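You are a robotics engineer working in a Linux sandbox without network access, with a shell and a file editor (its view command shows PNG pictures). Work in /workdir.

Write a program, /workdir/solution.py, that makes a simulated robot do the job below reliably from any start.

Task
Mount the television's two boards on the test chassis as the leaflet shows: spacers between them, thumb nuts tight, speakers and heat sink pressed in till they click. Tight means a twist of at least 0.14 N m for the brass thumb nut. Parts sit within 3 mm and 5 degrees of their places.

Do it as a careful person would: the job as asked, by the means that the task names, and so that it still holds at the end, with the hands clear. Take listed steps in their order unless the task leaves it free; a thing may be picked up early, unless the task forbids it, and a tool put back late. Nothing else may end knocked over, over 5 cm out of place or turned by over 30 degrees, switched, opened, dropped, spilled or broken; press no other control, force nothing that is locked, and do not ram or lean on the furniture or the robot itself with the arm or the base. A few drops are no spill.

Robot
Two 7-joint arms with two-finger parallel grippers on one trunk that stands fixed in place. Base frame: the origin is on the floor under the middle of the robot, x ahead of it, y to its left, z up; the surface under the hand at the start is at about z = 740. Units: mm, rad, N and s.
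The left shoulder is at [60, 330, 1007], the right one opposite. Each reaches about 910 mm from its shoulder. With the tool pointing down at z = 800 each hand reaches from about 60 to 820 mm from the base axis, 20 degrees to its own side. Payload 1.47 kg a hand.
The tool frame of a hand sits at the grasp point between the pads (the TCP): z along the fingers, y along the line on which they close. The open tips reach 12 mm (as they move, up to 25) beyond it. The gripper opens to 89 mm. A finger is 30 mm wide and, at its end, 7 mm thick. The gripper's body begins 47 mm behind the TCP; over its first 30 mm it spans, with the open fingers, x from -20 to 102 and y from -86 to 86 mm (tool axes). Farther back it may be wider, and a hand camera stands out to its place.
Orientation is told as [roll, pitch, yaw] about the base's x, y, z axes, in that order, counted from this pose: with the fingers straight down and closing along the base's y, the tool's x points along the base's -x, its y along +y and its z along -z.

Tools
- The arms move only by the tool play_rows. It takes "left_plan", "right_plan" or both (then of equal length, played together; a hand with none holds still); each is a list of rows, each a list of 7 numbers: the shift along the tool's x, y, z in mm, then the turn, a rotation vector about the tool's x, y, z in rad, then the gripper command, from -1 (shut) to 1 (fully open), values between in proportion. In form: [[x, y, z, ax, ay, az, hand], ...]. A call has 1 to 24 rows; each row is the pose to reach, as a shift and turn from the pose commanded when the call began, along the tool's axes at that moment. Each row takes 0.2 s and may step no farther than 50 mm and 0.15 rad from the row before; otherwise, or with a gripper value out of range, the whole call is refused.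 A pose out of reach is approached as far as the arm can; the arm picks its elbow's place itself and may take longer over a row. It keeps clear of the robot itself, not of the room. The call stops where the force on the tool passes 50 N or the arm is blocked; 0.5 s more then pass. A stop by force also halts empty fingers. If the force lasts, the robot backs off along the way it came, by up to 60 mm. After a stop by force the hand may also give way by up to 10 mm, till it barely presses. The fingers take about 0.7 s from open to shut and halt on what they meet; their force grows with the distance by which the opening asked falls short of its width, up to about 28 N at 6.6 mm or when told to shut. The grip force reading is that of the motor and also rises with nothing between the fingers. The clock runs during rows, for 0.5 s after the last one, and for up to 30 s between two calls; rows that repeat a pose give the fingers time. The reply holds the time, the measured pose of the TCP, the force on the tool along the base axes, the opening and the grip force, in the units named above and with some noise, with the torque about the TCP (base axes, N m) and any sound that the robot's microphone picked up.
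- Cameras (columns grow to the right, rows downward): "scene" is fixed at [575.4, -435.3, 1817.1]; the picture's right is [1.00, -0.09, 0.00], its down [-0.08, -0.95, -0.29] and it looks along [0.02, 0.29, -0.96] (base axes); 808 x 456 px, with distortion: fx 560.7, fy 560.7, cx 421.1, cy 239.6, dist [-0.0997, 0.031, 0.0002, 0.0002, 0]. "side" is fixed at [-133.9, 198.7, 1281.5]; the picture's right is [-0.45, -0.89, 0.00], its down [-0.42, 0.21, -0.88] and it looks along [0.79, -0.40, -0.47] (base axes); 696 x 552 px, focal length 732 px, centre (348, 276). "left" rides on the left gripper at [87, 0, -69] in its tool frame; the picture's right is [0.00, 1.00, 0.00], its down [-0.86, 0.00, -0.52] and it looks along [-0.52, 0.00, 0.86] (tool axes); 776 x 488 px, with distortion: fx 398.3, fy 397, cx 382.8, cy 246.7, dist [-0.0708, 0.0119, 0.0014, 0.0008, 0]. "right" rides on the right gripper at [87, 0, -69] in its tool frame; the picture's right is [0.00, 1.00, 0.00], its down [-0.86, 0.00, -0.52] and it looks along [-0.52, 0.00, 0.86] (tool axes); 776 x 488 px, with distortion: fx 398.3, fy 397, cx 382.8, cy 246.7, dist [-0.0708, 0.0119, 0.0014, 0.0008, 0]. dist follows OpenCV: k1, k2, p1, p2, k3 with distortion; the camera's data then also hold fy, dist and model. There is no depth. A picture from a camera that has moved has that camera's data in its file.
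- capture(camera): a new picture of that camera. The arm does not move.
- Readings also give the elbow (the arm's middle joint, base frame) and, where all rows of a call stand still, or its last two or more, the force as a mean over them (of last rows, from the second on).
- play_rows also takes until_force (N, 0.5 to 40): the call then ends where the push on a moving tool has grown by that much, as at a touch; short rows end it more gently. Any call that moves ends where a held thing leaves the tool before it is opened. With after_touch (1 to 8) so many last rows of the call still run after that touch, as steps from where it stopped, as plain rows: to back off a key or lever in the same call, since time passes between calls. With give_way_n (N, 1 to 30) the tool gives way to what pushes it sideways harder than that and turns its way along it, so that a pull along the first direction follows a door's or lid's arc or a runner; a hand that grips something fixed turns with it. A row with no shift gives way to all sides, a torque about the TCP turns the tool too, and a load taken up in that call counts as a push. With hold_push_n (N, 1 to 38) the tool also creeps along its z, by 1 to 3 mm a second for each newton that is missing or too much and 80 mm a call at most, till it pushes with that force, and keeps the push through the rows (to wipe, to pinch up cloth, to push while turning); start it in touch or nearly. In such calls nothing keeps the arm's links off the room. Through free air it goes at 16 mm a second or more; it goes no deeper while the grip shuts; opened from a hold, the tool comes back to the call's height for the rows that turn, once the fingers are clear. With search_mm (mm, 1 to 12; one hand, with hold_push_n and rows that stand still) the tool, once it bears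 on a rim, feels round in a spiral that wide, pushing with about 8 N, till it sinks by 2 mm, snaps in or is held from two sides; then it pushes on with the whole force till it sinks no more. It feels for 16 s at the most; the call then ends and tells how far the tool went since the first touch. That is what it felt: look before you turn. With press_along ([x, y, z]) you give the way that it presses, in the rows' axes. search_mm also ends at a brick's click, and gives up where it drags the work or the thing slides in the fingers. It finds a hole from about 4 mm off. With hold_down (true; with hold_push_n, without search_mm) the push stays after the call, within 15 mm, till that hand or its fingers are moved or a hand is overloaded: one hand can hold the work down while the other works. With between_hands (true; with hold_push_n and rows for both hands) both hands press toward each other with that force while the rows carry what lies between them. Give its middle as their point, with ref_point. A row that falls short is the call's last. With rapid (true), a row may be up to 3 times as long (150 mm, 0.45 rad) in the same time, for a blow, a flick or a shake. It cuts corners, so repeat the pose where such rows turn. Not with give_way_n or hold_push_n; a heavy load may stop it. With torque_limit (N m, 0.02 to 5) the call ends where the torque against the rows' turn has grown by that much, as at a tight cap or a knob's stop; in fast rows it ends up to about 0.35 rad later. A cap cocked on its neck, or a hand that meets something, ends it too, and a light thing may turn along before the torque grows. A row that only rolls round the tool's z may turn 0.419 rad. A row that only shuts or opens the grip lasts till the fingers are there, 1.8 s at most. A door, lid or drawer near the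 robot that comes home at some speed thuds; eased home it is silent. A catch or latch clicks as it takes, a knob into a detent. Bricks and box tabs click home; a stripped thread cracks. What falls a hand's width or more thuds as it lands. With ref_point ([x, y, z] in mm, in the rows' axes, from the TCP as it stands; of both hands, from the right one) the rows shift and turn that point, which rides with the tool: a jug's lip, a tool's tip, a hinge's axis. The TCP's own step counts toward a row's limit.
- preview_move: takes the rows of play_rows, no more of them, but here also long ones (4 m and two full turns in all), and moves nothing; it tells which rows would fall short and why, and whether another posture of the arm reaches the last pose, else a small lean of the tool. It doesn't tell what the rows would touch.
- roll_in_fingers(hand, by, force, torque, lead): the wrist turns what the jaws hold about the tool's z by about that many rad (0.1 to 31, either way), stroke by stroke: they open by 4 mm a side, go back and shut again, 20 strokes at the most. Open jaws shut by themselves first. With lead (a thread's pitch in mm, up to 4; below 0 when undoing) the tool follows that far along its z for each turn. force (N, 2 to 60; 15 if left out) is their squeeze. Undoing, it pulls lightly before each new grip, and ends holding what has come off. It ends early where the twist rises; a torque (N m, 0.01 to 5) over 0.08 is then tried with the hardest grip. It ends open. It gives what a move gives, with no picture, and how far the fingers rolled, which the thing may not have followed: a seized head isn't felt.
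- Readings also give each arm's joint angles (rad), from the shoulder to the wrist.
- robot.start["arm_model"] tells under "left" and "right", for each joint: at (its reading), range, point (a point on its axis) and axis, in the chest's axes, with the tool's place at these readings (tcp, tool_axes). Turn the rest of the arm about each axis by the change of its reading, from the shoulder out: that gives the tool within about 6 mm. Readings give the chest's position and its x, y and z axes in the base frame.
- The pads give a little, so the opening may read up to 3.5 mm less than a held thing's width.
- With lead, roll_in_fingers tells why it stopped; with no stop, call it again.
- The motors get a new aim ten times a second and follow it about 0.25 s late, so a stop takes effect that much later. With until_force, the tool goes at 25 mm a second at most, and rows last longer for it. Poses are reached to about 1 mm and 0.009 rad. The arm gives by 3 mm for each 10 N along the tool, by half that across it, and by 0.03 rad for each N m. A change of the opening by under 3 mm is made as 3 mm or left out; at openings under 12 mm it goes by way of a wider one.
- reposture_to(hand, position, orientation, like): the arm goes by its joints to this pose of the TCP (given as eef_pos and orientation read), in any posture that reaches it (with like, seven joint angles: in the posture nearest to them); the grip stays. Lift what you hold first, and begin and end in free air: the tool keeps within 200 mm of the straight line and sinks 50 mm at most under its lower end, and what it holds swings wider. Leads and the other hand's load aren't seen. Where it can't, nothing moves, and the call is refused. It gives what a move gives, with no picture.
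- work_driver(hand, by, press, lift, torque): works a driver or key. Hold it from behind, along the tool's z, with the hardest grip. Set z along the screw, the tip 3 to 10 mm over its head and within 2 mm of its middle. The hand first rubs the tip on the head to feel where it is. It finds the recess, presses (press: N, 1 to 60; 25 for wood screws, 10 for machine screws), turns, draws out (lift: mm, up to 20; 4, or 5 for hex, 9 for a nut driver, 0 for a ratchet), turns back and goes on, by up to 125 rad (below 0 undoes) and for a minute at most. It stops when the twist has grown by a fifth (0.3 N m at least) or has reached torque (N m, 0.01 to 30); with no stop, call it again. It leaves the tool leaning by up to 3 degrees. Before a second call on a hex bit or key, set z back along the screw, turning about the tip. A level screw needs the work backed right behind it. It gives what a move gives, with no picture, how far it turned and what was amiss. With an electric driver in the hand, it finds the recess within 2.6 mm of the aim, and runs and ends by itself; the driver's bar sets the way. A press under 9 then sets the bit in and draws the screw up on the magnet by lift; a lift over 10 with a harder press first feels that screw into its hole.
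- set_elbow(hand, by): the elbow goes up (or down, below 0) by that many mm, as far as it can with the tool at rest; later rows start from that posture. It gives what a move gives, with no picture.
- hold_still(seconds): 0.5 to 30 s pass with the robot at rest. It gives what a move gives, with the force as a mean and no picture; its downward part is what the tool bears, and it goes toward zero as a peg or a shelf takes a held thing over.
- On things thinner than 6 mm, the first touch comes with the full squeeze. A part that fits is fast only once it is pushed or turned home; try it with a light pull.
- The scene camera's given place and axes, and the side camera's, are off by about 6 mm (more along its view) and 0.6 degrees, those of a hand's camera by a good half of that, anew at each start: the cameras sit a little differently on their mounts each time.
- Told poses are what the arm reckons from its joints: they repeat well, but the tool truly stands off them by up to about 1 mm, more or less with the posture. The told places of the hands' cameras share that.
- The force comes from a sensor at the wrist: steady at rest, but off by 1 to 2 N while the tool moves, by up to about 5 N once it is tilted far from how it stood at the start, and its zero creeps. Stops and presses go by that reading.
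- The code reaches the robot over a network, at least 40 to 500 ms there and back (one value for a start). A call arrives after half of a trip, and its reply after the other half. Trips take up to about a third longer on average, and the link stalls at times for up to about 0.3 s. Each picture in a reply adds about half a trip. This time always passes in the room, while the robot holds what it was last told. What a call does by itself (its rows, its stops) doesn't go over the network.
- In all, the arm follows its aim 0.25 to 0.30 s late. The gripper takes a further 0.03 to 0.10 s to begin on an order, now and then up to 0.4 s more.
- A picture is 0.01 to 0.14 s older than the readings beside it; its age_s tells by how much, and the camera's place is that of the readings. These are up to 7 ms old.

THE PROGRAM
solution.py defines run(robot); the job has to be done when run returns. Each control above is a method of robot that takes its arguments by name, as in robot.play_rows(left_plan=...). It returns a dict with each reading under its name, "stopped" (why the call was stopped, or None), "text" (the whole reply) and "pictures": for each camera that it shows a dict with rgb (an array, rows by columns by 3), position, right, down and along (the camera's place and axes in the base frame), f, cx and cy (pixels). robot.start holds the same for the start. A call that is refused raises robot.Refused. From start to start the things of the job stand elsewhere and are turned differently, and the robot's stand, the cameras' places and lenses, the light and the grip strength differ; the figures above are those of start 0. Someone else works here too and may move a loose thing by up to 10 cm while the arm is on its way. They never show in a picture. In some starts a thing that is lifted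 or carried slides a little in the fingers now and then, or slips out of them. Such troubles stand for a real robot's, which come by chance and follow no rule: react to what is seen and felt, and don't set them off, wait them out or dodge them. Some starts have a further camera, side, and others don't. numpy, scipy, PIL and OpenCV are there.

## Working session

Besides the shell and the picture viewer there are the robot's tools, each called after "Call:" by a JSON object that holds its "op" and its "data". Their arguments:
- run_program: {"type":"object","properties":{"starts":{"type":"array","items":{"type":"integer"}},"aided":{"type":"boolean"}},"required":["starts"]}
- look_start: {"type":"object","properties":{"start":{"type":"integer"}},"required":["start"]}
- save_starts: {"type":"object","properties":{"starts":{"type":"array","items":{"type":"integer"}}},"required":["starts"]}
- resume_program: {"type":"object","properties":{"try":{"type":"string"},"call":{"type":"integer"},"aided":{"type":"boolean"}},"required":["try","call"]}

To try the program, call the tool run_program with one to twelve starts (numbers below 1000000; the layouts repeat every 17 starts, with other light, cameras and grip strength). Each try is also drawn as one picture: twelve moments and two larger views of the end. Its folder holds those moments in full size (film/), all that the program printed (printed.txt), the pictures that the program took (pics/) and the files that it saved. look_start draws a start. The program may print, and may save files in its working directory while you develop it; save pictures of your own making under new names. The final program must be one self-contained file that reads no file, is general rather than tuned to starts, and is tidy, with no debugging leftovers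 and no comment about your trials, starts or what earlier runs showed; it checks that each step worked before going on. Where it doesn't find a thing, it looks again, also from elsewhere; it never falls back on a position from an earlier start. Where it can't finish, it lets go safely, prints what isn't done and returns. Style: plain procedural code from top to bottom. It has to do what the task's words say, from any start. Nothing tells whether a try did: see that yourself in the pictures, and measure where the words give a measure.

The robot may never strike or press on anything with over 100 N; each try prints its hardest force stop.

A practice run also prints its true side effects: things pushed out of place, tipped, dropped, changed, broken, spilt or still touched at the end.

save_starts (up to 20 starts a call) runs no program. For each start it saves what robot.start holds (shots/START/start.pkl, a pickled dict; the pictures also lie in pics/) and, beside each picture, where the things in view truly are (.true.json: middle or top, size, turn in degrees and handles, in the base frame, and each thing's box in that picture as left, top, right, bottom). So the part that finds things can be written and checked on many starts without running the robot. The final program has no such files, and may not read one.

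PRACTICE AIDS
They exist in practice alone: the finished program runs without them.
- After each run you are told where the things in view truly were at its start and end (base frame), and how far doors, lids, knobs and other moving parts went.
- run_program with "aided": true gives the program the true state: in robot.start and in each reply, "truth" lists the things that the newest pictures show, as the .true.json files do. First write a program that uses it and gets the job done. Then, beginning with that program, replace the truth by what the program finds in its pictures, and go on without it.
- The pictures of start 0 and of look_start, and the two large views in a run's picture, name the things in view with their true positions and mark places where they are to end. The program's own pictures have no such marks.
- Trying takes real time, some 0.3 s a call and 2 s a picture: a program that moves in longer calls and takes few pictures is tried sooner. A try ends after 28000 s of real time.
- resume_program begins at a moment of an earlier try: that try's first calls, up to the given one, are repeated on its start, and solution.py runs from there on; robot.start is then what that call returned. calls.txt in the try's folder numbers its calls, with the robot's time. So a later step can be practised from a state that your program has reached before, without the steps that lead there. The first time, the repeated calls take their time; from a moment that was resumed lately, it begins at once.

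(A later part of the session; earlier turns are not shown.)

Call:
{"op": "run_program", "data": {"starts": [64,57,70,69,67,72,63,74,75,77], "aided": true}}

```text
start 64: the program ran to its end; ended at 712 s after 375 calls; force stops 0; side effects: none; picture: runs/031_start64/film.png
truly, at the start (base frame, mm): steel test chassis middle [691.0, 21.0, 771.0], turned -40.0 degrees; orange television supply board middle [825.0, -303.0, 771.0], turned -39.0 degrees; green television signal board middle [916.0, -189.0, 770.0], turned -39.0 degrees; white nylon spacer middle [452.0, 199.0, 761.0], turned -45.0 degrees; white nylon spacer middle [536.0, 132.0, 761.0], turned 67.0 degrees; white nylon spacer middle [416.0, 163.0, 761.0], turned -45.0 degrees; white nylon spacer middle [482.0, 98.0, 761.0], turned -45.0 degrees; brass thumb nut middle [449.0, 131.0, 754.0], turned -45.0 degrees; brass thumb nut middle [379.0, 126.0, 754.0], turned -45.0 degrees; brass thumb nut middle [412.0, 93.0, 754.0], turned -45.0 degrees; brass thumb nut middle [455.0, 47.0, 754.0], turned -67.0 degrees; finned heat sink middle [484.0, 166.0, 756.0], turned -45.0 degrees; black oblong speaker middle [518.0, 249.0, 759.0], turned -45.0 degrees; black oblong speaker middle [567.0, 199.0, 759.0], turned -45.0 degrees; pegged parts board middle [484.0, 166.0, 748.0], turned -45.0 degrees; red t-shirt middle [673.0, 375.0, 772.0], its own corners (two of the hem, then the upper outer ends) [[614.0, 428.0, 741.0], [671.0, 383.0, 741.0], [639.0, 271.0, 741.0], [689.0, 468.0, 741.0]], the middle of its top edge [717.0, 300.0, 745.0], 20% lying open
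truly, at the end (base frame, mm): steel test chassis middle [621.0, -47.0, 771.0], turned -40.0 degrees; orange television supply board middle [622.0, -46.0, 768.0], turned -40.0 degrees; green television signal board middle [916.0, -189.0, 770.0], turned -39.0 degrees; white nylon spacer middle [536.0, -37.0, 772.0], turned -130.0 degrees; white nylon spacer middle [605.0, -33.0, 772.0], turned 71.0 degrees; white nylon spacer middle [596.0, 36.0, 772.0], turned -40.0 degrees; white nylon spacer middle [696.0, -48.0, 772.0], turned -59.0 degrees; brass thumb nut middle [449.0, 131.0, 754.0], turned -45.0 degrees; brass thumb nut middle [379.0, 126.0, 754.0], turned -45.0 degrees; brass thumb nut middle [412.0, 93.0, 754.0], turned -45.0 degrees; brass thumb nut middle [455.0, 47.0, 754.0], turned -67.0 degrees; finned heat sink middle [484.0, 166.0, 756.0], turned -45.0 degrees; black oblong speaker middle [527.0, 31.0, 760.0], turned -40.0 degrees; black oblong speaker middle [715.0, -125.0, 760.0], turned -40.0 degrees; door middle [293.0, 787.0, 999.0], turned to 0.0 degrees (shut 0.0, open 100.0)
truly, parts that move: door turns from 0 (shut) to 100 (open) degrees: 0 at the start, 0 to 0 on the way, 0 at the end
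Done: find the chassis
Done: press the speakers into their clips
Done: set the supply board on the studs
Stopped, since the spacer can't be gripped. Not done: put the spacers on the studs; set the signal board on the spacers; tighten the thumb nuts; press the heat sink onto its chip; slide the chassis back to its place
table 739.58 cpu 207 views 81 real 1236 Fri Dec 25 17:12:04 2026

start 57: the program ran to its end; ended at 516 s after 249 calls; force stops 0; side effects: none; picture: runs/031_start57/film.png
truly, at the start (base frame, mm): steel test chassis middle [719.0, -47.0, 771.0], turned -40.0 degrees; orange television supply board middle [816.0, -357.0, 771.0], turned -41.0 degrees; green television signal board middle [912.0, -247.0, 770.0], turned -41.0 degrees; white nylon spacer middle [452.0, 128.0, 761.0], turned -45.0 degrees; white nylon spacer middle [510.0, 59.0, 761.0], turned 12.0 degrees; white nylon spacer middle [416.0, 93.0, 761.0], turned -45.0 degrees; white nylon spacer middle [482.0, 28.0, 761.0], turned -45.0 degrees; brass thumb nut middle [449.0, 60.0, 754.0], turned -45.0 degrees; brass thumb nut middle [379.0, 55.0, 754.0], turned -45.0 degrees; brass thumb nut middle [412.0, 23.0, 754.0], turned -45.0 degrees; brass thumb nut middle [444.0, -10.0, 754.0], turned -45.0 degrees; finned heat sink middle [484.0, 95.0, 756.0], turned -45.0 degrees; black oblong speaker middle [518.0, 178.0, 759.0], turned -45.0 degrees; black oblong speaker middle [586.0, 134.0, 759.0], turned 3.0 degrees; pegged parts board middle [484.0, 95.0, 748.0], turned -45.0 degrees; red t-shirt middle [673.0, 304.0, 772.0], its own corners (two of the hem, then the upper outer ends) [[614.0, 357.0, 741.0], [671.0, 312.0, 741.0], [639.0, 200.0, 741.0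], [689.0, 397.0, 741.0]], the middle of its top edge [717.0, 229.0, 745.0], 20% lying open
truly, at the end (base frame, mm): steel test chassis middle [719.0, -47.0, 771.0], turned -40.0 degrees; orange television supply board middle [816.0, -357.0, 771.0], turned -41.0 degrees; green television signal board middle [912.0, -247.0, 770.0], turned -41.0 degrees; white nylon spacer middle [452.0, 128.0, 761.0], turned -45.0 degrees; white nylon spacer middle [510.0, 59.0, 761.0], turned 12.0 degrees; white nylon spacer middle [417.0, 93.0, 761.0], turned -45.0 degrees; white nylon spacer middle [482.0, 28.0, 761.0], turned -45.0 degrees; brass thumb nut middle [449.0, 60.0, 754.0], turned -45.0 degrees; brass thumb nut middle [379.0, 55.0, 754.0], turned -45.0 degrees; brass thumb nut middle [412.0, 23.0, 754.0], turned -45.0 degrees; brass thumb nut middle [444.0, -10.0, 754.0], turned -45.0 degrees; finned heat sink middle [484.0, 95.0, 756.0], turned -45.0 degrees; black oblong speaker middle [615.0, 41.0, 765.0], turned 98.0 degrees; black oblong speaker middle [588.0, 129.0, 759.0], turned 4.0 degrees; door middle [293.0, 716.0, 999.0], turned to 0.0 degrees (shut 0.0, open 100.0)
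truly, parts that move: door turns from 0 (shut) to 100 (open) degrees: 0 at the start, 0 to 0 on the way, 0 at the end
Done: find the chassis
Stopped, since a speaker can't be fixed in its place. Not done: press the speakers into their clips; set the supply board on the studs; put the spacers on the studs; set the signal board on the spacers; tighten the thumb nuts; press the heat sink onto its chip; slide the chassis back to its place
table 740.98 cpu 146 views 67 real 923 Fri Dec 25 17:12:05 2026

start 70: the program ran to its end; ended at 949 s after 461 calls; force stops 0; side effects: none; picture: runs/031_start70/film.png
truly, at the start (base frame, mm): steel test chassis middle [695.0, -2.0, 771.0], turned -47.0 degrees; orange television supply board middle [790.0, -306.0, 771.0], turned -51.0 degrees; green television signal board middle [903.0, -213.0, 770.0], turned -51.0 degrees; white nylon spacer middle [406.0, 152.0, 761.0], turned -48.0 degrees; white nylon spacer middle [468.0, 84.0, 761.0], turned -48.0 degrees; white nylon spacer middle [369.0, 118.0, 761.0], turned -48.0 degrees; white nylon spacer middle [448.0, 43.0, 761.0], turned -10.0 degrees; brass thumb nut middle [400.0, 84.0, 754.0], turned -48.0 degrees; brass thumb nut middle [330.0, 82.0, 754.0], turned -48.0 degrees; brass thumb nut middle [361.0, 48.0, 754.0], turned -48.0 degrees; brass thumb nut middle [392.0, 14.0, 754.0], turned -48.0 degrees; finned heat sink middle [437.0, 118.0, 756.0], turned -48.0 degrees; black oblong speaker middle [474.0, 199.0, 759.0], turned -48.0 degrees; black oblong speaker middle [521.0, 147.0, 759.0], turned -48.0 degrees; red t-shirt middle [638.0, 340.0, 772.0], its own corners (two of the hem, then the upper outer ends) [[579.0, 392.0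, 741.0], [636.0, 347.0, 741.0], [603.0, 235.0, 741.0], [654.0, 433.0, 741.0]], the middle of its top edge [681.0, 265.0, 745.0], 20% lying open; pegged parts board middle [437.0, 118.0, 748.0], turned -48.0 degrees
truly, at the end (base frame, mm): steel test chassis middle [692.0, -7.0, 771.0], turned -47.0 degrees; orange television supply board middle [691.0, -7.0, 768.0], turned -47.0 degrees; green television signal board middle [693.0, -7.0, 795.0], turned -47.0 degrees; white nylon spacer middle [608.0, 14.0, 772.0], turned -120.0 degrees; white nylon spacer middle [677.0, 78.0, 772.0], turned -135.0 degrees; white nylon spacer middle [765.0, -18.0, 772.0], turned -56.0 degrees; white nylon spacer middle [705.0, -92.0, 772.0], turned -29.0 degrees; brass thumb nut middle [608.0, 15.0, 798.0], turned -73.0 degrees; brass thumb nut middle [766.0, -17.0, 798.0], turned -72.0 degrees; brass thumb nut middle [678.0, 78.0, 798.0], turned -52.0 degrees; brass thumb nut middle [706.0, -91.0, 798.0], turned -69.0 degrees; finned heat sink middle [716.0, 9.0, 797.0], turned -47.0 degrees; black oblong speaker middle [609.0, 83.0, 760.0], turned -47.0 degrees; black oblong speaker middle [774.0, -96.0, 760.0], turned -48.0 degrees; door middle [258.0, 752.0, 999.0], turned to 0.0 degrees (shut 0.0, open 100.0)
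truly, parts that move: door turns from 0 (shut) to 100 (open) degrees: 0 at the start, 0 to 0 on the way, 0 at the end
Done: find the chassis
Done: press the speakers into their clips
Done: set the supply board on the studs
Done: put the spacers on the studs
Done: set the signal board on the spacers
Done: tighten the thumb nuts
Done: press the heat sink onto its chip
Done: slide the chassis back to its place
table 740.18 cpu 289 views 95 real 1669 Fri Dec 25 17:12:37 2026

start 69: the program ran to its end; ended at 926 s after 465 calls; force stops 0; side effects: none; picture: runs/031_start69/film.png
truly, at the start (base frame, mm): steel test chassis middle [676.0, 6.0, 771.0], turned -39.0 degrees; orange television supply board middle [794.0, -325.0, 771.0], turned -43.0 degrees; green television signal board middle [893.0, -218.0, 770.0], turned -43.0 degrees; white nylon spacer middle [402.0, 146.0, 761.0], turned -47.0 degrees; white nylon spacer middle [463.0, 90.0, 761.0], turned 153.0 degrees; white nylon spacer middle [365.0, 112.0, 761.0], turned -47.0 degrees; white nylon spacer middle [427.0, 44.0, 761.0], turned -47.0 degrees; brass thumb nut middle [396.0, 78.0, 754.0], turned -47.0 degrees; brass thumb nut middle [326.0, 76.0, 754.0], turned -47.0 degrees; brass thumb nut middle [357.0, 42.0, 754.0], turned -47.0 degrees; brass thumb nut middle [389.0, 8.0, 754.0], turned -47.0 degrees; finned heat sink middle [433.0, 112.0, 756.0], turned -47.0 degrees; black oblong speaker middle [469.0, 194.0, 759.0], turned -47.0 degrees; black oblong speaker middle [517.0, 142.0, 759.0], turned -47.0 degrees; red t-shirt middle [638.0, 340.0, 772.0], its own corners (two of the hem, then the upper outer ends) [[579.0, 392.0, 741.0], [636.0, 347.0, 741.0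], [603.0, 235.0, 741.0], [654.0, 433.0, 741.0]], the middle of its top edge [681.0, 265.0, 745.0], 20% lying open; pegged parts board middle [433.0, 112.0, 748.0], turned -47.0 degrees
truly, at the end (base frame, mm): steel test chassis middle [671.0, 2.0, 771.0], turned -40.0 degrees; orange television supply board middle [670.0, 2.0, 768.0], turned -40.0 degrees; green television signal board middle [672.0, 3.0, 795.0], turned -40.0 degrees; white nylon spacer middle [646.0, 84.0, 772.0], turned -114.0 degrees; white nylon spacer middle [696.0, -80.0, 772.0], turned 70.0 degrees; white nylon spacer middle [586.0, 12.0, 772.0], turned -45.0 degrees; white nylon spacer middle [746.0, 0.0, 772.0], turned -62.0 degrees; brass thumb nut middle [696.0, -80.0, 798.0], turned -27.0 degrees; brass thumb nut middle [746.0, 1.0, 798.0], turned 26.0 degrees; brass thumb nut middle [647.0, 85.0, 798.0], turned -43.0 degrees; brass thumb nut middle [586.0, 13.0, 798.0], turned -37.0 degrees; finned heat sink middle [693.0, 22.0, 797.0], turned -41.0 degrees; black oblong speaker middle [578.0, 81.0, 760.0], turned -40.0 degrees; black oblong speaker middle [765.0, -76.0, 760.0], turned -40.0 degrees; door middle [258.0, 752.0, 999.0], turned to 0.0 degrees (shut 0.0, open 100.0)
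truly, parts that move: door turns from 0 (shut) to 100 (open) degrees: 0 at the start, 0 to 0 on the way, 0 at the end
Done: find the chassis
Done: press the speakers into their clips
Done: set the supply board on the studs
Done: put the spacers on the studs
Done: set the signal board on the spacers
Done: tighten the thumb nuts
Done: press the heat sink onto its chip
Done: slide the chassis back to its place
table 740.28 cpu 198 views 93 real 1492 Fri Dec 25 17:12:37 2026

start 67: the program ran to its end; ended at 570 s after 249 calls; force stops 0; side effects: none; picture: runs/031_start67/film.png
truly, at the start (base frame, mm): steel test chassis middle [712.0, -120.0, 771.0], turned -48.0 degrees; orange television supply board middle [835.0, -414.0, 771.0], turned -42.0 degrees; green television signal board middle [932.0, -305.0, 770.0], turned -42.0 degrees; white nylon spacer middle [452.0, 53.0, 761.0], turned -46.0 degrees; white nylon spacer middle [527.0, -24.0, 761.0], turned -140.0 degrees; white nylon spacer middle [405.0, 10.0, 761.0], turned 146.0 degrees; white nylon spacer middle [480.0, -48.0, 761.0], turned -46.0 degrees; brass thumb nut middle [448.0, -15.0, 754.0], turned -46.0 degrees; brass thumb nut middle [378.0, -18.0, 754.0], turned -46.0 degrees; brass thumb nut middle [428.0, -45.0, 754.0], turned 59.0 degrees; brass thumb nut middle [441.0, -84.0, 754.0], turned -46.0 degrees; finned heat sink middle [484.0, 20.0, 756.0], turned -46.0 degrees; black oblong speaker middle [519.0, 102.0, 759.0], turned -46.0 degrees; black oblong speaker middle [564.0, 39.0, 759.0], turned 78.0 degrees; pegged parts board middle [484.0, 20.0, 748.0], turned -46.0 degrees; red t-shirt middle [673.0, 234.0, 772.0], its own corners (two of the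 hem, then the upper outer ends) [[614.0, 286.0, 741.0], [671.0, 241.0, 741.0], [639.0, 129.0, 741.0], [689.0, 327.0, 741.0]], the middle of its top edge [717.0, 158.0, 745.0], 20% lying open
truly, at the end (base frame, mm): steel test chassis middle [712.0, -120.0, 771.0], turned -48.0 degrees; orange television supply board middle [835.0, -414.0, 771.0], turned -42.0 degrees; green television signal board middle [932.0, -305.0, 770.0], turned -42.0 degrees; white nylon spacer middle [452.0, 53.0, 761.0], turned -46.0 degrees; white nylon spacer middle [527.0, -25.0, 761.0], turned -140.0 degrees; white nylon spacer middle [405.0, 10.0, 761.0], turned 146.0 degrees; white nylon spacer middle [480.0, -48.0, 761.0], turned -46.0 degrees; brass thumb nut middle [448.0, -15.0, 754.0], turned -46.0 degrees; brass thumb nut middle [378.0, -18.0, 754.0], turned -46.0 degrees; brass thumb nut middle [428.0, -45.0, 754.0], turned 59.0 degrees; brass thumb nut middle [441.0, -84.0, 754.0], turned -46.0 degrees; finned heat sink middle [484.0, 20.0, 756.0], turned -46.0 degrees; black oblong speaker middle [625.0, -29.0, 772.0], turned -81.0 degrees; black oblong speaker middle [565.0, 42.0, 759.0], turned 81.0 degrees; door middle [293.0, 646.0, 999.0], turned to 0.0 degrees (shut 0.0, open 100.0)
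truly, parts that move: door turns from 0 (shut) to 100 (open) degrees: 0 at the start, 0 to 0 on the way, 0 at the end
Done: find the chassis
Stopped, since a speaker can't be fixed in its place. Not done: press the speakers into their clips; set the supply board on the studs; put the spacers on the studs; set the signal board on the spacers; tighten the thumb nuts; press the heat sink onto its chip; slide the chassis back to its place
table 739.98 cpu 141 views 67 real 943 Fri Dec 25 17:11:33 2026

start 72: the program ran to its end; ended at 1142 s after 583 calls; force stops 0; side effects: none; picture: runs/031_start72/film.png
truly, at the start (base frame, mm): steel test chassis middle [667.0, -11.0, 771.0], turned -58.0 degrees; orange television supply board middle [801.0, -342.0, 771.0], turned -39.0 degrees; green television signal board middle [893.0, -229.0, 770.0], turned -39.0 degrees; white nylon spacer middle [416.0, 163.0, 761.0], turned -45.0 degrees; white nylon spacer middle [482.0, 98.0, 761.0], turned -45.0 degrees; white nylon spacer middle [381.0, 128.0, 761.0], turned -45.0 degrees; white nylon spacer middle [446.0, 63.0, 761.0], turned -45.0 degrees; brass thumb nut middle [414.0, 95.0, 754.0], turned -45.0 degrees; brass thumb nut middle [344.0, 91.0, 754.0], turned -45.0 degrees; brass thumb nut middle [376.0, 58.0, 754.0], turned -45.0 degrees; brass thumb nut middle [400.0, 29.0, 754.0], turned -15.0 degrees; finned heat sink middle [449.0, 131.0, 756.0], turned -45.0 degrees; black oblong speaker middle [482.0, 214.0, 759.0], turned -45.0 degrees; black oblong speaker middle [532.0, 164.0, 759.0], turned -45.0 degrees; red t-shirt middle [638.0, 340.0, 772.0], its own corners (two of the hem, then the upper outer ends) [[579.0, 392.0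, 741.0], [636.0, 347.0, 741.0], [603.0, 235.0, 741.0], [654.0, 433.0, 741.0]], the middle of its top edge [681.0, 265.0, 745.0], 20% lying open; pegged parts board middle [449.0, 131.0, 748.0], turned -45.0 degrees
truly, at the end (base frame, mm): steel test chassis middle [665.0, -18.0, 771.0], turned -58.0 degrees; orange television supply board middle [665.0, -19.0, 768.0], turned -58.0 degrees; green television signal board middle [665.0, -17.0, 795.0], turned -58.0 degrees; white nylon spacer middle [587.0, 17.0, 772.0], turned -128.0 degrees; white nylon spacer middle [666.0, 68.0, 772.0], turned -51.0 degrees; white nylon spacer middle [662.0, -104.0, 772.0], turned -53.0 degrees; white nylon spacer middle [735.0, -43.0, 772.0], turned -52.0 degrees; brass thumb nut middle [587.0, 18.0, 798.0], turned -80.0 degrees; brass thumb nut middle [667.0, 68.0, 798.0], turned -111.0 degrees; brass thumb nut middle [736.0, -42.0, 798.0], turned -126.0 degrees; brass thumb nut middle [663.0, -104.0, 798.0], turned -14.0 degrees; finned heat sink middle [691.0, -5.0, 797.0], turned -57.0 degrees; black oblong speaker middle [601.0, 85.0, 760.0], turned -58.0 degrees; black oblong speaker middle [730.0, -122.0, 760.0], turned 121.0 degrees; door middle [258.0, 752.0, 999.0], turned to 0.0 degrees (shut 0.0, open 100.0)
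truly, parts that move: door turns from 0 (shut) to 100 (open) degrees: 0 at the start, 0 to 0 on the way, 0 at the end
Done: find the chassis
Done: press the speakers into their clips
Done: set the supply board on the studs
Done: put the spacers on the studs
Done: set the signal board on the spacers
Done: tighten the thumb nuts
Done: press the heat sink onto its chip
Done: slide the chassis back to its place
table 740.68 cpu 280 views 122 real 1930 Fri Dec 25 17:11:34 2026

start 63: the program ran to its end; ended at 255 s after 112 calls; force stops 0; side effects: none; picture: runs/031_start63/film.png
truly, at the start (base frame, mm): steel test chassis middle [482.0, -163.0, 771.0], turned -90.0 degrees; orange television supply board middle [362.0, -495.0, 771.0], turned -91.0 degrees; green television signal board middle [508.0, -497.0, 770.0], turned -91.0 degrees; white nylon spacer middle [460.0, 123.0, 761.0], turned -91.0 degrees; white nylon spacer middle [458.0, 31.0, 761.0], turned -91.0 degrees; white nylon spacer middle [410.0, 124.0, 761.0], turned -91.0 degrees; white nylon spacer middle [408.0, 32.0, 761.0], turned -91.0 degrees; brass thumb nut middle [409.0, 78.0, 754.0], turned -91.0 degrees; brass thumb nut middle [357.0, 125.0, 754.0], turned -91.0 degrees; brass thumb nut middle [356.0, 79.0, 754.0], turned -91.0 degrees; brass thumb nut middle [374.0, 15.0, 754.0], turned -70.0 degrees; finned heat sink middle [459.0, 77.0, 756.0], turned -91.0 degrees; black oblong speaker middle [542.0, 110.0, 759.0], turned -91.0 degrees; black oblong speaker middle [540.0, 40.0, 759.0], turned -91.0 degrees; pegged parts board middle [459.0, 77.0, 748.0], turned -91.0 degrees; red t-shirt middle [741.0, 89.0, 772.0], its own corners (two of the hem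, then the upper outer ends) [[737.0, 168.0, 741.0], [745.0, 96.0, 741.0], [643.0, 40.0, 741.0], [818.0, 144.0, 741.0]], the middle of its top edge [719.0, 6.0, 745.0], 20% lying open
truly, at the end (base frame, mm): steel test chassis middle [482.0, -163.0, 771.0], turned -90.0 degrees; orange television supply board middle [434.0, -312.0, 783.0], turned -96.0 degrees; green television signal board middle [508.0, -497.0, 770.0], turned -91.0 degrees; white nylon spacer middle [460.0, 123.0, 761.0], turned -91.0 degrees; white nylon spacer middle [458.0, 31.0, 761.0], turned -91.0 degrees; white nylon spacer middle [410.0, 124.0, 761.0], turned -91.0 degrees; white nylon spacer middle [408.0, 32.0, 761.0], turned -91.0 degrees; brass thumb nut middle [409.0, 78.0, 754.0], turned -91.0 degrees; brass thumb nut middle [357.0, 125.0, 754.0], turned -91.0 degrees; brass thumb nut middle [356.0, 79.0, 754.0], turned -91.0 degrees; brass thumb nut middle [374.0, 15.0, 754.0], turned -70.0 degrees; finned heat sink middle [459.0, 77.0, 756.0], turned -91.0 degrees; black oblong speaker middle [481.0, -41.0, 760.0], turned -89.0 degrees; black oblong speaker middle [482.0, -285.0, 760.0], turned -89.0 degrees; ribbed board rest middle [435.0, -496.0, 750.0], turned -91.0 degrees; yellow run capacitor middle [595.0, -336.0, 1380.0], turned -90.0 degrees
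Done: find the chassis
Done: press the speakers into their clips
Stopped, since no supply board is to be found. Not done: set the supply board on the studs; put the spacers on the studs; set the signal board on the spacers; tighten the thumb nuts; press the heat sink onto its chip; slide the chassis back to its place
table 739.68 cpu 71 views 27 real 468 Fri Dec 25 17:12:04 2026

start 74: the program ran to its end; ended at 349 s after 123 calls; force stops 0; side effects: none; picture: runs/031_start74/film.png
truly, at the start (base frame, mm): steel test chassis middle [719.0, -47.0, 771.0], turned -40.0 degrees; orange television supply board middle [816.0, -357.0, 771.0], turned -41.0 degrees; green television signal board middle [912.0, -247.0, 770.0], turned -41.0 degrees; white nylon spacer middle [452.0, 128.0, 761.0], turned -45.0 degrees; white nylon spacer middle [510.0, 59.0, 761.0], turned 12.0 degrees; white nylon spacer middle [416.0, 93.0, 761.0], turned -45.0 degrees; white nylon spacer middle [482.0, 28.0, 761.0], turned -45.0 degrees; brass thumb nut middle [449.0, 60.0, 754.0], turned -45.0 degrees; brass thumb nut middle [379.0, 55.0, 754.0], turned -45.0 degrees; brass thumb nut middle [412.0, 23.0, 754.0], turned -45.0 degrees; brass thumb nut middle [444.0, -10.0, 754.0], turned -45.0 degrees; finned heat sink middle [484.0, 95.0, 756.0], turned -45.0 degrees; black oblong speaker middle [518.0, 178.0, 759.0], turned -45.0 degrees; black oblong speaker middle [586.0, 134.0, 759.0], turned 3.0 degrees; pegged parts board middle [484.0, 95.0, 748.0], turned -45.0 degrees; red t-shirt middle [673.0, 304.0, 772.0], its own corners (two of the hem, then the upper outer ends) [[614.0, 357.0, 741.0], [671.0, 312.0, 741.0], [639.0, 200.0, 741.0],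 [689.0, 397.0, 741.0]], the middle of its top edge [717.0, 229.0, 745.0], 20% lying open
truly, at the end (base frame, mm): steel test chassis middle [720.0, -47.0, 771.0], turned -39.0 degrees; orange television supply board middle [816.0, -357.0, 771.0], turned -41.0 degrees; green television signal board middle [912.0, -247.0, 770.0], turned -41.0 degrees; white nylon spacer middle [452.0, 128.0, 761.0], turned -45.0 degrees; white nylon spacer middle [510.0, 59.0, 761.0], turned 12.0 degrees; white nylon spacer middle [416.0, 93.0, 761.0], turned -45.0 degrees; white nylon spacer middle [482.0, 28.0, 761.0], turned -45.0 degrees; brass thumb nut middle [449.0, 60.0, 754.0], turned -45.0 degrees; brass thumb nut middle [379.0, 55.0, 754.0], turned -45.0 degrees; brass thumb nut middle [412.0, 23.0, 754.0], turned -45.0 degrees; brass thumb nut middle [444.0, -10.0, 754.0], turned -45.0 degrees; finned heat sink middle [484.0, 95.0, 756.0], turned -45.0 degrees; black oblong speaker middle [626.0, 30.0, 760.0], turned -39.0 degrees; black oblong speaker middle [785.0, -73.0, 763.0], turned 37.0 degrees; door middle [293.0, 716.0, 999.0], turned to 0.0 degrees (shut 0.0, open 100.0)
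truly, parts that move: door turns from 0 (shut) to 100 (open) degrees: 0 at the start, 0 to 0 on the way, 0 at the end
Done: find the chassis
Stopped, since the speaker is out of reach. Not done: press the speakers into their clips; set the supply board on the studs; put the spacers on the studs; set the signal board on the spacers; tighten the thumb nuts; press the heat sink onto its chip; slide the chassis back to its place
table 740.48 cpu 158 views 29 real 678 Fri Dec 25 17:12:07 2026

start 75: the program ran to its end; ended at 695 s after 298 calls; force stops 0; side effects: none; picture: runs/031_start75/film.png
truly, at the start (base frame, mm): steel test chassis middle [653.0, -35.0, 771.0], turned -56.0 degrees; orange television supply board middle [810.0, -343.0, 771.0], turned -37.0 degrees; green television signal board middle [898.0, -226.0, 770.0], turned -37.0 degrees; white nylon spacer middle [416.0, 163.0, 761.0], turned -45.0 degrees; white nylon spacer middle [480.0, 87.0, 761.0], turned -124.0 degrees; white nylon spacer middle [381.0, 128.0, 761.0], turned -45.0 degrees; white nylon spacer middle [429.0, 61.0, 761.0], turned 164.0 degrees; brass thumb nut middle [414.0, 95.0, 754.0], turned -45.0 degrees; brass thumb nut middle [328.0, 88.0, 754.0], turned 53.0 degrees; brass thumb nut middle [376.0, 58.0, 754.0], turned -45.0 degrees; brass thumb nut middle [409.0, 25.0, 754.0], turned -45.0 degrees; finned heat sink middle [449.0, 131.0, 756.0], turned -45.0 degrees; black oblong speaker middle [482.0, 214.0, 759.0], turned -45.0 degrees; black oblong speaker middle [532.0, 164.0, 759.0], turned -45.0 degrees; red t-shirt middle [638.0, 340.0, 772.0], its own corners (two of the hem, then the upper outer ends) [[579.0, 392.0, 741.0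], [636.0, 347.0, 741.0], [603.0, 235.0, 741.0], [654.0, 433.0, 741.0]], the middle of its top edge [681.0, 265.0, 745.0], 20% lying open; pegged parts board middle [449.0, 131.0, 748.0], turned -45.0 degrees
truly, at the end (base frame, mm): steel test chassis middle [632.0, -53.0, 771.0], turned -56.0 degrees; orange television supply board middle [632.0, -54.0, 768.0], turned -56.0 degrees; green television signal board middle [898.0, -226.0, 770.0], turned -37.0 degrees; white nylon spacer middle [630.0, 33.0, 772.0], turned -122.0 degrees; white nylon spacer middle [704.0, -74.0, 772.0], turned -152.0 degrees; white nylon spacer middle [552.0, -20.0, 772.0], turned -60.0 degrees; white nylon spacer middle [554.0, 168.0, 761.0], turned -22.0 degrees; brass thumb nut middle [414.0, 95.0, 754.0], turned -45.0 degrees; brass thumb nut middle [328.0, 88.0, 754.0], turned 53.0 degrees; brass thumb nut middle [376.0, 58.0, 754.0], turned -45.0 degrees; brass thumb nut middle [409.0, 25.0, 754.0], turned -45.0 degrees; finned heat sink middle [449.0, 131.0, 756.0], turned -45.0 degrees; black oblong speaker middle [563.0, 48.0, 760.0], turned -56.0 degrees; black oblong speaker middle [700.0, -154.0, 760.0], turned -56.0 degrees; door middle [258.0, 752.0, 999.0], turned to 0.0 degrees (shut 0.0, open 100.0)
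truly, parts that move: door turns from 0 (shut) to 100 (open) degrees: 0 at the start, 0 to 0 on the way, 0 at the end
Done: find the chassis
Done: press the speakers into their clips
Done: set the supply board on the studs
Stopped, since it found no way there; nothing moved. Not done: put the spacers on the studs; set the signal board on the spacers; tighten the thumb nuts; press the heat sink onto its chip; slide the chassis back to its place
table 740.18 cpu 162 views 62 real 1121 Fri Dec 25 17:11:34 2026

start 77: the program ran to its end; ended at 326 s after 133 calls; force stops 0; side effects: none; picture: runs/031_start77/film.png
truly, at the start (base frame, mm): steel test chassis middle [676.0, 12.0, 771.0], turned -44.0 degrees; orange television supply board middle [811.0, -344.0, 771.0], turned -32.0 degrees; green television signal board middle [889.0, -221.0, 770.0], turned -32.0 degrees; white nylon spacer middle [404.0, 147.0, 761.0], turned -43.0 degrees; white nylon spacer middle [471.0, 85.0, 761.0], turned -43.0 degrees; white nylon spacer middle [370.0, 110.0, 761.0], turned -43.0 degrees; white nylon spacer middle [424.0, 34.0, 761.0], turned -122.0 degrees; brass thumb nut middle [403.0, 79.0, 754.0], turned -43.0 degrees; brass thumb nut middle [327.0, 89.0, 754.0], turned 83.0 degrees; brass thumb nut middle [368.0, 40.0, 754.0], turned -43.0 degrees; brass thumb nut middle [401.0, 9.0, 754.0], turned -43.0 degrees; finned heat sink middle [437.0, 116.0, 756.0], turned -43.0 degrees; black oblong speaker middle [467.0, 200.0, 759.0], turned -43.0 degrees; black oblong speaker middle [519.0, 152.0, 759.0], turned -43.0 degrees; pegged parts board middle [437.0, 116.0, 748.0], turned -43.0 degrees; red t-shirt middle [638.0, 340.0, 772.0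], its own corners (two of the hem, then the upper outer ends) [[579.0, 392.0, 741.0], [636.0, 347.0, 741.0], [603.0, 235.0, 741.0], [654.0, 433.0, 741.0]], the middle of its top edge [681.0, 265.0, 745.0], 20% lying open
truly, at the end (base frame, mm): steel test chassis middle [676.0, 12.0, 771.0], turned -44.0 degrees; orange television supply board middle [811.0, -344.0, 771.0], turned -32.0 degrees; green television signal board middle [889.0, -221.0, 770.0], turned -32.0 degrees; white nylon spacer middle [404.0, 147.0, 761.0], turned -43.0 degrees; white nylon spacer middle [471.0, 85.0, 761.0], turned -43.0 degrees; white nylon spacer middle [370.0, 110.0, 761.0], turned -43.0 degrees; white nylon spacer middle [424.0, 34.0, 761.0], turned -122.0 degrees; brass thumb nut middle [404.0, 79.0, 754.0], turned -43.0 degrees; brass thumb nut middle [327.0, 89.0, 754.0], turned 83.0 degrees; brass thumb nut middle [368.0, 40.0, 754.0], turned -43.0 degrees; brass thumb nut middle [401.0, 9.0, 754.0], turned -43.0 degrees; finned heat sink middle [437.0, 116.0, 756.0], turned -43.0 degrees; black oblong speaker middle [491.0, 180.0, 759.0], turned -42.0 degrees; black oblong speaker middle [523.0, 156.0, 759.0], turned -42.0 degrees; door middle [258.0, 752.0, 999.0], turned to 0.0 degrees (shut 0.0, open 100.0)
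truly, parts that move: door turns from 0 (shut) to 100 (open) degrees: 0 at the start, 0 to 0 on the way, 0 at the end
Done: find the chassis
Stopped, since the speaker can't be gripped. Not done: press the speakers into their clips; set the supply board on the studs; put the spacers on the studs; set the signal board on the spacers; tighten the thumb nuts; press the heat sink onto its chip; slide the chassis back to its place
table 740.18 cpu 124 views 31 real 612 Fri Dec 25 17:11:34 2026
```

```bash
cd /workdir; python3 dev_ev2.py 031 900
```

```text
031_start57 
  64:INJECT speaker <594.6 64.9 867.0 49.4d> 72:sits=False 76:found[speaker+0 <590 127 749 0d>] touch notin touch notin PUTBACK 131:found<718 -47 740 -39d> 141:sits=False 146:found[speaker+0 <590 128 749 0d>] touch notin touch notin PUTBACK 195:found<718 -46 741 -39d> 204:sits=False 209:found[speaker+0 <589 127 749 1d>] touch notin touch notin PUTBACK 259:found<718 -46 740 -39d> 268:sits=False 272:found[speaker+0 <588 128 749 2d>] touch notin touch notin PUTBACK 321:found<718 -47 740 -39d> 329:sits=False 332:found[speaker+0 <587 127 749 3d>] touch notin touch notin PUTBACK 379:found<718 -47 740 -39d> 388:sits=False 391:found[speaker+0 <586 128 749 3d>] touch notin touch notin PUTBACK 444:found<718 -46 740 -39d> 451:sits=False 454:found[speaker+0 <586 128 749 4d>] touch notin touch notin PUTBACK 500:found<718 -46 740 -39d> 509:sits=False
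031_start63 
  205:INJECT supply board <439.9 -252.1 864.8 0.4d> 213:sits=False
031_start64 
  482:INJECT spacer <608.2 -42.9 864.4 53.4d> 490:sits=False 496:found[spacer <602 -33 758 -44d>] touch 516:found[spacer <602 -33 758 -44d>] touch 535:found[spacer <603 -33 758 -44d>] touch 557:found[spacer <603 -33 758 -44d>] touch 580:found[spacer <603 -33 758 -44d>] touch 603:found[spacer <604 -32 758 -44d>] touch 623:found[spacer <604 -32 758 -44d>] touch 645:found[spacer <604 -32 758 -44d>] touch 666:found[spacer <604 -33 758 -44d>] touch 687:found[spacer <604 -32 758 -44d>] touch
031_start67 
  72:INJECT speaker <612.5 -13.7 865.2 41.7d> 81:sits=False 84:found[speaker+0 <565 36 748 -99d>] touch notin touch notin PUTBACK 140:found<712 -121 739 -48d> 152:sits=False 157:found[speaker+0 <565 36 748 -98d>] touch notin touch notin PUTBACK 212:found<712 -121 739 -48d> 223:sits=False 226:found[speaker+0 <565 37 748 -98d>] touch notin touch notin PUTBACK 279:found<712 -121 739 -48d> 292:sits=False 297:found[speaker+0 <566 38 748 -98d>] touch notin touch notin PUTBACK 352:found<712 -120 739 -48d> 362:sits=False 367:found[speaker+0 <566 39 748 -98d>] touch notin touch notin PUTBACK 420:found<712 -120 739 -48d> 430:sits=False 434:found[speaker+0 <566 40 748 -99d>] touch notin touch notin PUTBACK 486:found<712 -121 739 -48d> 497:sits=False 501:found[speaker+0 <566 41 748 -99d>] touch notin touch notin PUTBACK 551:found<712 -121 739 -48d> 562:sits=False
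031_start69 
  71:SLIP 82:sits=False 86:found[speaker+0 <460 183 748 -57d>] 154:sits=True 
  580:INJECT thumb nut <498.6 -8.8 865.9 54.9d> 588:sits=False 596:found[nut <388 8 748 -27d>] 633:sits=True 
  701:SLIP 713:sits=False 718:found[nut <326 79 748 -15d>] 758:sits=True
031_start70 
  135:INJECT speaker <533.2 127.4 864.9 42.6d> 144:sits=False 148:found[speaker+0 <580 148 747 -38d>] touch 176:found[speaker+0 <580 148 747 -38d>] touch 219:found[speaker+0 <580 148 747 -38d>] touch 270:found[speaker+0 <580 148 747 -38d>] touch 322:found[speaker+0 <580 148 747 -38d>] 374:sits=True
031_start72 
  139:INJECT speaker <586.2 80.2 865.2 42.5d> 148:sits=False 152:found[speaker+0 <551 167 748 -112d>] 211:sits=True 
  342:INJECT spacer <495.8 89.3 865.4 42.1d> 349:sits=False 352:found[spacer <482 97 748 -27d>] 385:sits=True 
  573:INJECT signal board <716.7 -132.3 865.5 -48.4d> 582:sits=False 586:found<771 -156 764 -60d> touch 604:found<771 -155 768 -60d> touch 622:found<772 -155 767 -60d> touch 641:found<772 -155 767 -59d> touch 660:found<773 -155 767 -60d> touch 677:found<774 -155 768 -60d> touch 696:found<775 -155 768 -60d> touch 716:found<775 -154 768 -60d> touch 734:found<775 -155 767 -59d> touch 754:found<776 -154 767 -60d> 808:sits=True 
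  967:INJECT thumb nut <401.1 28.1 865.8 63.7d> 976:sits=False 980:found[nut <401 28 748 -26d>] 1015:sits=True 
  1048:INJECT heat sink <638.3 -18.7 865.6 35.3d> 1054:sits=False 1058:found[heat sink <625 -8 787 -49d>] 1114:sits=True
031_start74 
  104:SLIP 105:sits=True 
  147:INJECT speaker <775.3 -92.8 865.2 56.9d> 156:sits=False 247:found[speaker~+0 <782 -76 748 -139d>] cone=-1 326:found[speaker~+0 <784 35 761 40d>] cone=1
031_start75 
  153:INJECT speaker <566.8 100.7 864.9 42.9d> 163:sits=False 191:found[speaker~+0 <544 159 748 -83d>] cone=-1 STANDUP 256:sits=False 264:found[speaker+0 <517 180 748 -51d>] 331:sits=True 
  536:INJECT spacer <618.8 -33.2 863.8 50.4d> 546:sits=False 555:found[spacer <480 86 748 -28d>] 598:sits=True
031_start77 
  70:INJECT speaker <499.1 167.1 865.5 47.8d> 78:sits=False 82:found[speaker+0 <490 180 748 -41d>] touch 106:found[speaker+0 <490 180 748 -41d>] touch 131:found[speaker+0 <490 180 748 -41d>] touch 155:found[speaker+0 <490 180 748 -41d>] touch 181:found[speaker+0 <490 180 748 -41d>] touch 202:found[speaker+0 <491 180 748 -41d>] touch 224:found[speaker+0 <490 180 748 -41d>] touch 248:found[speaker+0 <490 180 748 -41d>] touch 273:found[speaker+0 <490 180 748 -41d>] touch 298:found[speaker+0 <490 180 748 -41d>] touch
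```

```bash
cd /workdir && grep -v "match_drawing\|    fit\|miss" runs/031_start77/trace.txt | cut -c1-210 | sed -n 10,52p
```

```text
[42.5 58] take_hold  speaker+0 [<484.7 167.3 748.2 -42.2d>] <588.2 97.3 750.2 -43.8d> ...
[42.5 58] find_part  speaker+0 [<484.7 167.3 748.2 -42.2d>] ...
[45.3 70]   measure view6 speaker+0 <466.8 199.7 748.2 -42.2d> -> <466.7 199.6 748.2 -42.2d>
[45.3 70]   find_part  speaker+0 [<484.7 167.3 748.2 -42.2d>] -> [speaker+0 <466.7 199.6 748.2 -42.2d>]
[45.3 80]   roomiest_grips  speaker+0 <466.7 199.6 748.2 -42.2d> -> [[speaker+0 <466.7 199.6 748.2 -42.2d>] [speaker+-12 <466.7 199.6 748.2 -42.2d>] [speaker+12 <466.7 199.6 748.2 -42.2d>] [speaker+-24 <466.7 1
[58.1 92]       cmd play_rows {'until_force': 6} [463.1, 196.2, 826.0] [0.1, -0.1, 0.0] 45.2 []
[58.1 94]   measure view7 speaker+0 <466.7 199.6 748.2 -42.2d> -> <467.1 199.5 748.2 -42.2d>
[63.1 99]       cmd play_rows {'until_force': 6} [464.2, 196.6, 781.8] [0.2, 0.2, 0.1] 45.2 []
[64.5 103]   close_on  speaker+0 <467.1 199.5 748.2 -42.2d> 0.20 -> True
[64.5 103]   take_hold  speaker+0 [<484.7 167.3 748.2 -42.2d>] <588.2 97.3 750.2 -43.8d> -> None
[66.2 106] set_in  chassis [-122 0 10] 15 ...
[69.8 110]       cmd play_rows {} [499.1, 167.1, 865.5] [-0.1, -0.2, 0.0] 39.4 ['heard: thud']
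[69.8 110] INJECT speaker <499.1 167.1 865.5 47.8d>
[71.0 115]   measure view8 chassis <676.2 12.8 740.2 -43.8d> -> None
[74.1 121]   measure view9 chassis <676.2 12.8 740.2 -43.8d> -> <676.7 12.9 740.2 -43.7d>
[74.1 121]   measure view9 speaker+0 <588.5 97.2 750.2 -43.7d> -> None
[78.1 127]   measure view10 chassis <676.2 12.8 740.2 -43.8d> -> <677.0 13.1 740.2 -43.7d>
[78.1 127]   measure view10 speaker+0 <588.8 97.5 750.2 -43.7d> -> None
[78.1 127]   sits  speaker+0 chassis [-122 0 10] -> False
[78.1 127] take_hold  speaker+0 [<499.0 167.1 748.2 0.0d> <484.7 167.3 748.2 -42.2d>] <588.2 97.3 750.2 -43.8d> ...
[78.1 127] find_part  speaker+0 [<499.0 167.1 748.2 0.0d> <484.7 167.3 748.2 -42.2d>] ...
[81.7 140]   measure view11 speaker+0 <491.0 180.1 748.2 -43.0d> -> <490.7 180.2 748.2 -41.4d>
[81.7 140]   find_part  speaker+0 [<499.0 167.1 748.2 0.0d> <484.7 167.3 748.2 -42.2d>] -> [speaker+0 <490.7 180.2 748.2 -41.4d>]
[81.7 160]   roomiest_grips  speaker+0 <490.7 180.2 748.2 -41.4d> -> [[speaker+0 <490.7 180.2 748.2 -41.4d>] [speaker+-12 <490.7 180.2 748.2 -41.4d>] [speaker+0! <490.7 180.2 748.2 -41.4d>] [speaker+12 <490.7 1
[97.3 172]       cmd play_rows {'until_force': 6} [487.7, 176.7, 827.1] [0.2, 0.0, -0.1] 46.0 []
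[97.3 174]   measure view12 speaker+0 <490.7 180.2 748.2 -41.4d> -> <490.7 180.1 748.2 -41.4d>
[102.0 177]       cmd play_rows {'until_force': 6} [488.2, 177.5, 796.1] [0.3, 0.2, 0.7] 46.0 ['stopped in row 11 (right hand): TOUCH']
[102.0 177]   close_on  speaker+0 <490.7 180.1 748.2 -41.4d> 0.20 -> False
[104.7 181] find_part  speaker+0 [<490.7 180.2 748.2 -41.4d> <499.0 167.1 748.2 0.0d> <484.7 167.3 748.2 -42.2d>] ...
[106.0 196]   measure view13 speaker+0 <490.7 180.2 748.2 -41.4d> -> <490.8 180.4 748.2 -41.4d>
[106.0 196]   find_part  speaker+0 [<490.7 180.2 748.2 -41.4d> <499.0 167.1 748.2 0.0d> <484.7 167.3 748.2 -42.2d>] -> [speaker+0 <490.8 180.4 748.2 -41.4d>]
[106.0 221]   roomiest_grips  speaker+0 <490.8 180.4 748.2 -41.4d> -> [[speaker+0 <490.8 180.4 748.2 -41.4d>] [speaker+-12 <490.8 180.4 748.2 -41.4d>] [speaker+12 <490.8 180.4 748.2 -41.4d>] [speaker+24 <490.8 
[122.9 237]       cmd play_rows {'until_force': 6} [479.5, 167.4, 826.8] [0.0, 0.1, 0.2] 46.0 []
[122.9 239]   measure view14 speaker+-12 <490.8 180.4 748.2 -41.4d> -> <490.6 180.1 748.2 -41.4d>
[127.6 244]       cmd play_rows {'until_force': 6} [479.5, 168.0, 795.9] [-0.4, 0.3, 1.1] 46.0 ['stopped in row 12 (right hand): TOUCH']
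[127.6 244]   close_on  speaker+-12 <490.6 180.1 748.2 -41.4d> 0.20 -> False
[129.2 248] find_part  speaker+0 [<490.8 180.4 748.2 -41.4d> <490.7 180.2 748.2 -41.4d> <499.0 167.1 748.2 0.0d> <484.7 167.3 748.2 -42.2d>] ...
[130.6 256]   measure view15 speaker+0 <490.8 180.4 748.2 -41.4d> -> <490.8 180.5 748.2 -41.4d>
[130.6 256]   find_part  speaker+0 [<490.8 180.4 748.2 -41.4d> <490.7 180.2 748.2 -41.4d> <499.0 167.1 748.2 0.0d> <484.7 167.3 748.2 -42.2d>] -> [speaker+0 <490.8 180.5 748.2 -41.4d>]
[130.6 267]   roomiest_grips  speaker+0 <490.8 180.5 748.2 -41.4d> -> [[speaker+0 <490.8 180.5 748.2 -41.4d>] [speaker+-12 <490.8 180.5 748.2 -41.4d>] [speaker+12 <490.8 180.5 748.2 -41.4d>] [speaker+24 <490.8 
[146.6 277]       cmd play_rows {'until_force': 6} [495.0, 186.1, 826.2] [0.0, 0.3, 0.3] 46.0 []
[146.6 280]   measure view16 speaker+12 <490.8 180.5 748.2 -41.4d> -> <490.9 180.0 748.2 -41.4d>
[151.1 284]       cmd play_rows {'until_force': 6} [495.9, 185.0, 796.0] [0.2, 0.3, 0.9] 46.0 ['stopped in row 10 (right hand): TOUCH']
```

```bash
cd /workdir && echo == 75; grep -v "match_drawing\|    fit" runs/031_start75/trace.txt | tail -12 | cut -c1-220; echo == 64; grep "roomiest\|close_on\|TOUCH" runs/031_start64/trace.txt | cut -c1-170 | (head -8; echo; tail -30); echo == 70;  grep "close_on\|TOUCH" runs/031_start70/trace.txt | awk -F'[[ ]' '$2>140 && $2<345' | cut -c1-150; echo == 72; grep "close_on\|TOUCH" runs/031_start72/trace.txt | awk -F'[[ ]' '$2>580 && $2<790' | cut -c1-150
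```

```text
== 75
[660.3 1080]       cmd play_rows {'until_force': 6} [477.1, -86.2, 813.4] [0.4, -0.3, 0.2] 24.8 []
[664.7 1084]       cmd play_rows {'until_force': 6} [477.3, -85.7, 768.7] [0.3, -0.2, 0.1] 24.8 []
[666.1 1086]   close_on  spacer~ <466.1 -89.6 740.2 -71.2d> -0.20 -> True
[666.1 1086]   take_hold  spacer [<618.7 -33.0 748.2 0.0d> <421.7 102.1 748.2 -44.9d>] <633.5 -139.1 759.2 -55.7d> -> None
[667.9 1088] stand_up  ...
[680.1 1108]       cmd play_rows {'until_force': 5} [540.5, 153.1, 787.9] [1.2, 0.7, -1.1] 11.9 []
[682.4 1111]       cmd play_rows {'until_force': 3} [540.8, 154.0, 789.3] [1.7, 1.6, -1.2] 11.9 ['the right forearm leant on something, up to 52 N', 'hardest press of base, trunk or arm so far: 43 N', 'stops so far: 1', 
[683.7 1112]       cmd play_rows {} [540.8, 154.2, 789.6] [1.1, 0.9, -1.1] 24.1 ['the right forearm leant on something, up to 16 N', 'hardest press of base, trunk or arm so far: 43 N', 'stops so far: 1']
[685.6 1113]       cmd play_rows {} [524.6, 136.6, 797.1] [1.3, 0.8, -1.1] 24.1 ['the right forearm leant on something, up to 13 N', 'hardest press of base, trunk or arm so far: 43 N', 'stops so far: 1']
[687.9 1115]       cmd play_rows {} [524.2, 137.3, 917.2] [1.2, 0.7, -1.1] 24.1 ['hardest press of base, trunk or arm so far: 43 N', 'stops so far: 1']
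[689.7 1117]       cmd play_rows {} [524.6, 137.0, 939.8] [1.1, 0.6, -1.1] 24.1 ['hardest press of base, trunk or arm so far: 43 N', 'stops so far: 1']
[695.2 1121]       cmd play_rows {} [290.3, -399.8, 1098.4] [0.2, -0.5, 0.0] 24.1 ['hardest press of base, trunk or arm so far: 43 N', 'stops so far: 1']
== 64
[20.1 24]       cmd play_rows {'until_force': 4} [644.4, 5.7, 773.7] [-0.2, -0.3, 1.2] 12.4 ['stopped in row 12 (right hand): TOUCH']
[40.5 75]   roomiest_grips  speaker+0 <516.7 249.3 747.6 -45.2d> -> [[speaker+0 <516.7 249.3 747.6 -45.2d>] [speaker+-12 <516.7 249.3 747.6 -45.2d>] [speaker+12 <516.7 24
[58.1 96]       cmd play_rows {'until_force': 6} [513.2, 245.8, 795.3] [0.2, 0.3, 1.2] 45.6 ['stopped in row 11 (right hand): TOUCH']
[58.1 96]   close_on  speaker+0 <516.6 248.9 747.6 -45.2d> 0.20 -> False
[62.1 133]   roomiest_grips  speaker+0 <527.6 220.9 747.6 -45.5d> -> [[speaker+12 <527.6 220.9 747.6 -45.5d>] [speaker+24 <527.6 220.9 747.6 -45.5d>] [speaker+0 <527.6 22
[83.2 151]       cmd play_rows {'until_force': 6} [540.5, 234.6, 795.0] [0.2, -0.4, 1.4] 45.6 ['stopped in row 12 (right hand): TOUCH']
[83.2 151]   close_on  speaker+24 <527.4 220.7 747.6 -45.5d> 0.20 -> False
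[86.0 197]   roomiest_grips  speaker+0 <527.3 221.0 747.6 -45.4d> -> [[speaker+12 <527.3 221.0 747.6 -45.4d>] [speaker+24 <527.3 221.0 747.6 -45.4d>] [speaker+0 <527.3 22

 18.0 ['stopped in row 12 (right hand): TOUCH']
[680.7 1191]   close_on  spacer! <604.0 -33.3 758.6 -67.1d> 0.00 -> False
[687.2 1211]   roomiest_grips  spacer <604.5 -32.6 758.6 -44.2d> -> [[spacer <604.5 -32.6 758.6 1.7d>] [spacer <604.5 -32.6 758.6 -44.2d>] [spacer <604.5 -32.6 758.6 -90.
[704.5 1229]       cmd play_rows {'until_force': 6} [604.3, -33.1, 804.0] [-0.3, 0.4, 1.8] 17.7 ['stopped in row 12 (right hand): TOUCH']
[704.5 1229]   close_on  spacer! <603.9 -33.4 758.6 -21.2d> 0.00 -> False
== 70
[163.4 308]       cmd play_rows {'until_force': 6} [594.8, 129.7, 800.7] [-0.1, -0.3, 1.1] 46.1 ['stopped in row 9 (right hand): TOUCH']
[163.4 308]   close_on  speaker+0 <580.5 149.1 747.6 -38.8d> 0.25 -> False
[192.9 369]       cmd play_rows {'until_force': 6} [588.0, 120.4, 800.3] [-0.3, -0.4, 1.0] 46.1 ['stopped in row 8 (right hand): TOUCH']
[192.9 369]   close_on  speaker+-12 <580.3 148.9 747.3 -38.9d> 0.20 -> False
[237.8 488]       cmd play_rows {'until_force': 6} [601.5, 137.9, 800.8] [0.1, -0.3, 0.9] 46.1 ['stopped in row 8 (right hand): TOUCH']
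[237.8 488]   close_on  speaker+12 <580.1 149.0 747.5 -38.9d> 0.30 -> False
[288.4 589]       cmd play_rows {'until_force': 6} [580.6, 111.4, 800.5] [0.0, -0.2, 0.1] 46.1 ['stopped in row 7 (right hand): TOUCH']
[288.4 589]   close_on  speaker+-24 <580.4 149.0 747.5 -38.9d> 0.20 -> False
[340.7 688]   close_on  speaker+24 <580.1 148.8 747.5 -38.8d> 0.30 -> True
== 72
[598.9 1040]       cmd play_rows {'until_force': 6} [748.8, -146.7, 801.9] [-1.2, 0.6, 1.8] 25.2 ['stops so far: 1', 'stopped in row 12 (right hand): 
[598.9 1040]   close_on  signal board <771.6 -156.0 762.8 -60.4d> 0.40 -> False
[618.1 1063]       cmd play_rows {'until_force': 6} [748.7, -146.6, 802.1] [-0.8, 0.1, 1.4] 25.2 ['stops so far: 1', 'stopped in row 12 (right hand): 
[618.1 1063]   close_on  signal board <771.9 -155.8 763.1 -60.4d> 0.40 -> False
[635.9 1087]       cmd play_rows {'until_force': 6} [749.3, -147.1, 801.9] [-0.3, 0.4, 1.4] 25.2 ['stops so far: 1', 'stopped in row 12 (right hand): 
[635.9 1087]   close_on  signal board <772.6 -155.9 762.8 -60.5d> 0.40 -> False
[655.2 1115]       cmd play_rows {'until_force': 6} [750.5, -146.9, 802.1] [-0.7, 0.3, 1.7] 25.2 ['stops so far: 1', 'stopped in row 12 (right hand): 
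[655.2 1115]   close_on  signal board <773.4 -155.9 763.0 -60.4d> 0.40 -> False
[673.0 1139]       cmd play_rows {'until_force': 6} [751.1, -146.6, 802.1] [-0.5, 0.6, 1.6] 25.2 ['stops so far: 1', 'stopped in row 12 (right hand): 
[673.0 1139]   close_on  signal board <773.9 -155.7 763.0 -60.4d> 0.40 -> False
[690.4 1167]       cmd play_rows {'until_force': 6} [751.5, -146.3, 801.9] [-0.8, 0.4, 1.5] 25.2 ['stops so far: 1', 'stopped in row 12 (right hand): 
[690.4 1167]   close_on  signal board <774.1 -155.7 763.0 -60.3d> 0.40 -> False
[710.2 1201]       cmd play_rows {'until_force': 6} [751.7, -146.2, 802.0] [-0.5, 0.7, 1.8] 25.2 ['stops so far: 1', 'stopped in row 12 (right hand): 
[710.2 1201]   close_on  signal board <774.9 -155.9 762.9 -60.3d> 0.40 -> False
[730.0 1227]       cmd play_rows {'until_force': 6} [752.4, -146.5, 801.8] [-0.7, 0.4, 1.6] 25.2 ['stops so far: 1', 'stopped in row 12 (right hand): 
[730.0 1227]   close_on  signal board <775.6 -155.4 762.9 -60.2d> 0.40 -> False
[749.3 1256]       cmd play_rows {'until_force': 6} [753.1, -145.8, 801.9] [-0.6, 0.4, 2.0] 25.2 ['stops so far: 1', 'stopped in row 12 (right hand): 
[749.3 1256]   close_on  signal board <776.2 -155.5 762.9 -60.3d> 0.40 -> False
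[769.3 1285]   close_on  signal board <776.6 -155.3 763.1 -60.3d> 0.40 -> True
[782.5 1311]       cmd play_rows {'until_force': 3} [605.1, -35.3, 832.9] [-0.9, 0.2, 0.1] 14.0 ['stops so far: 1', 'stopped in row 8 (right hand): TO
```

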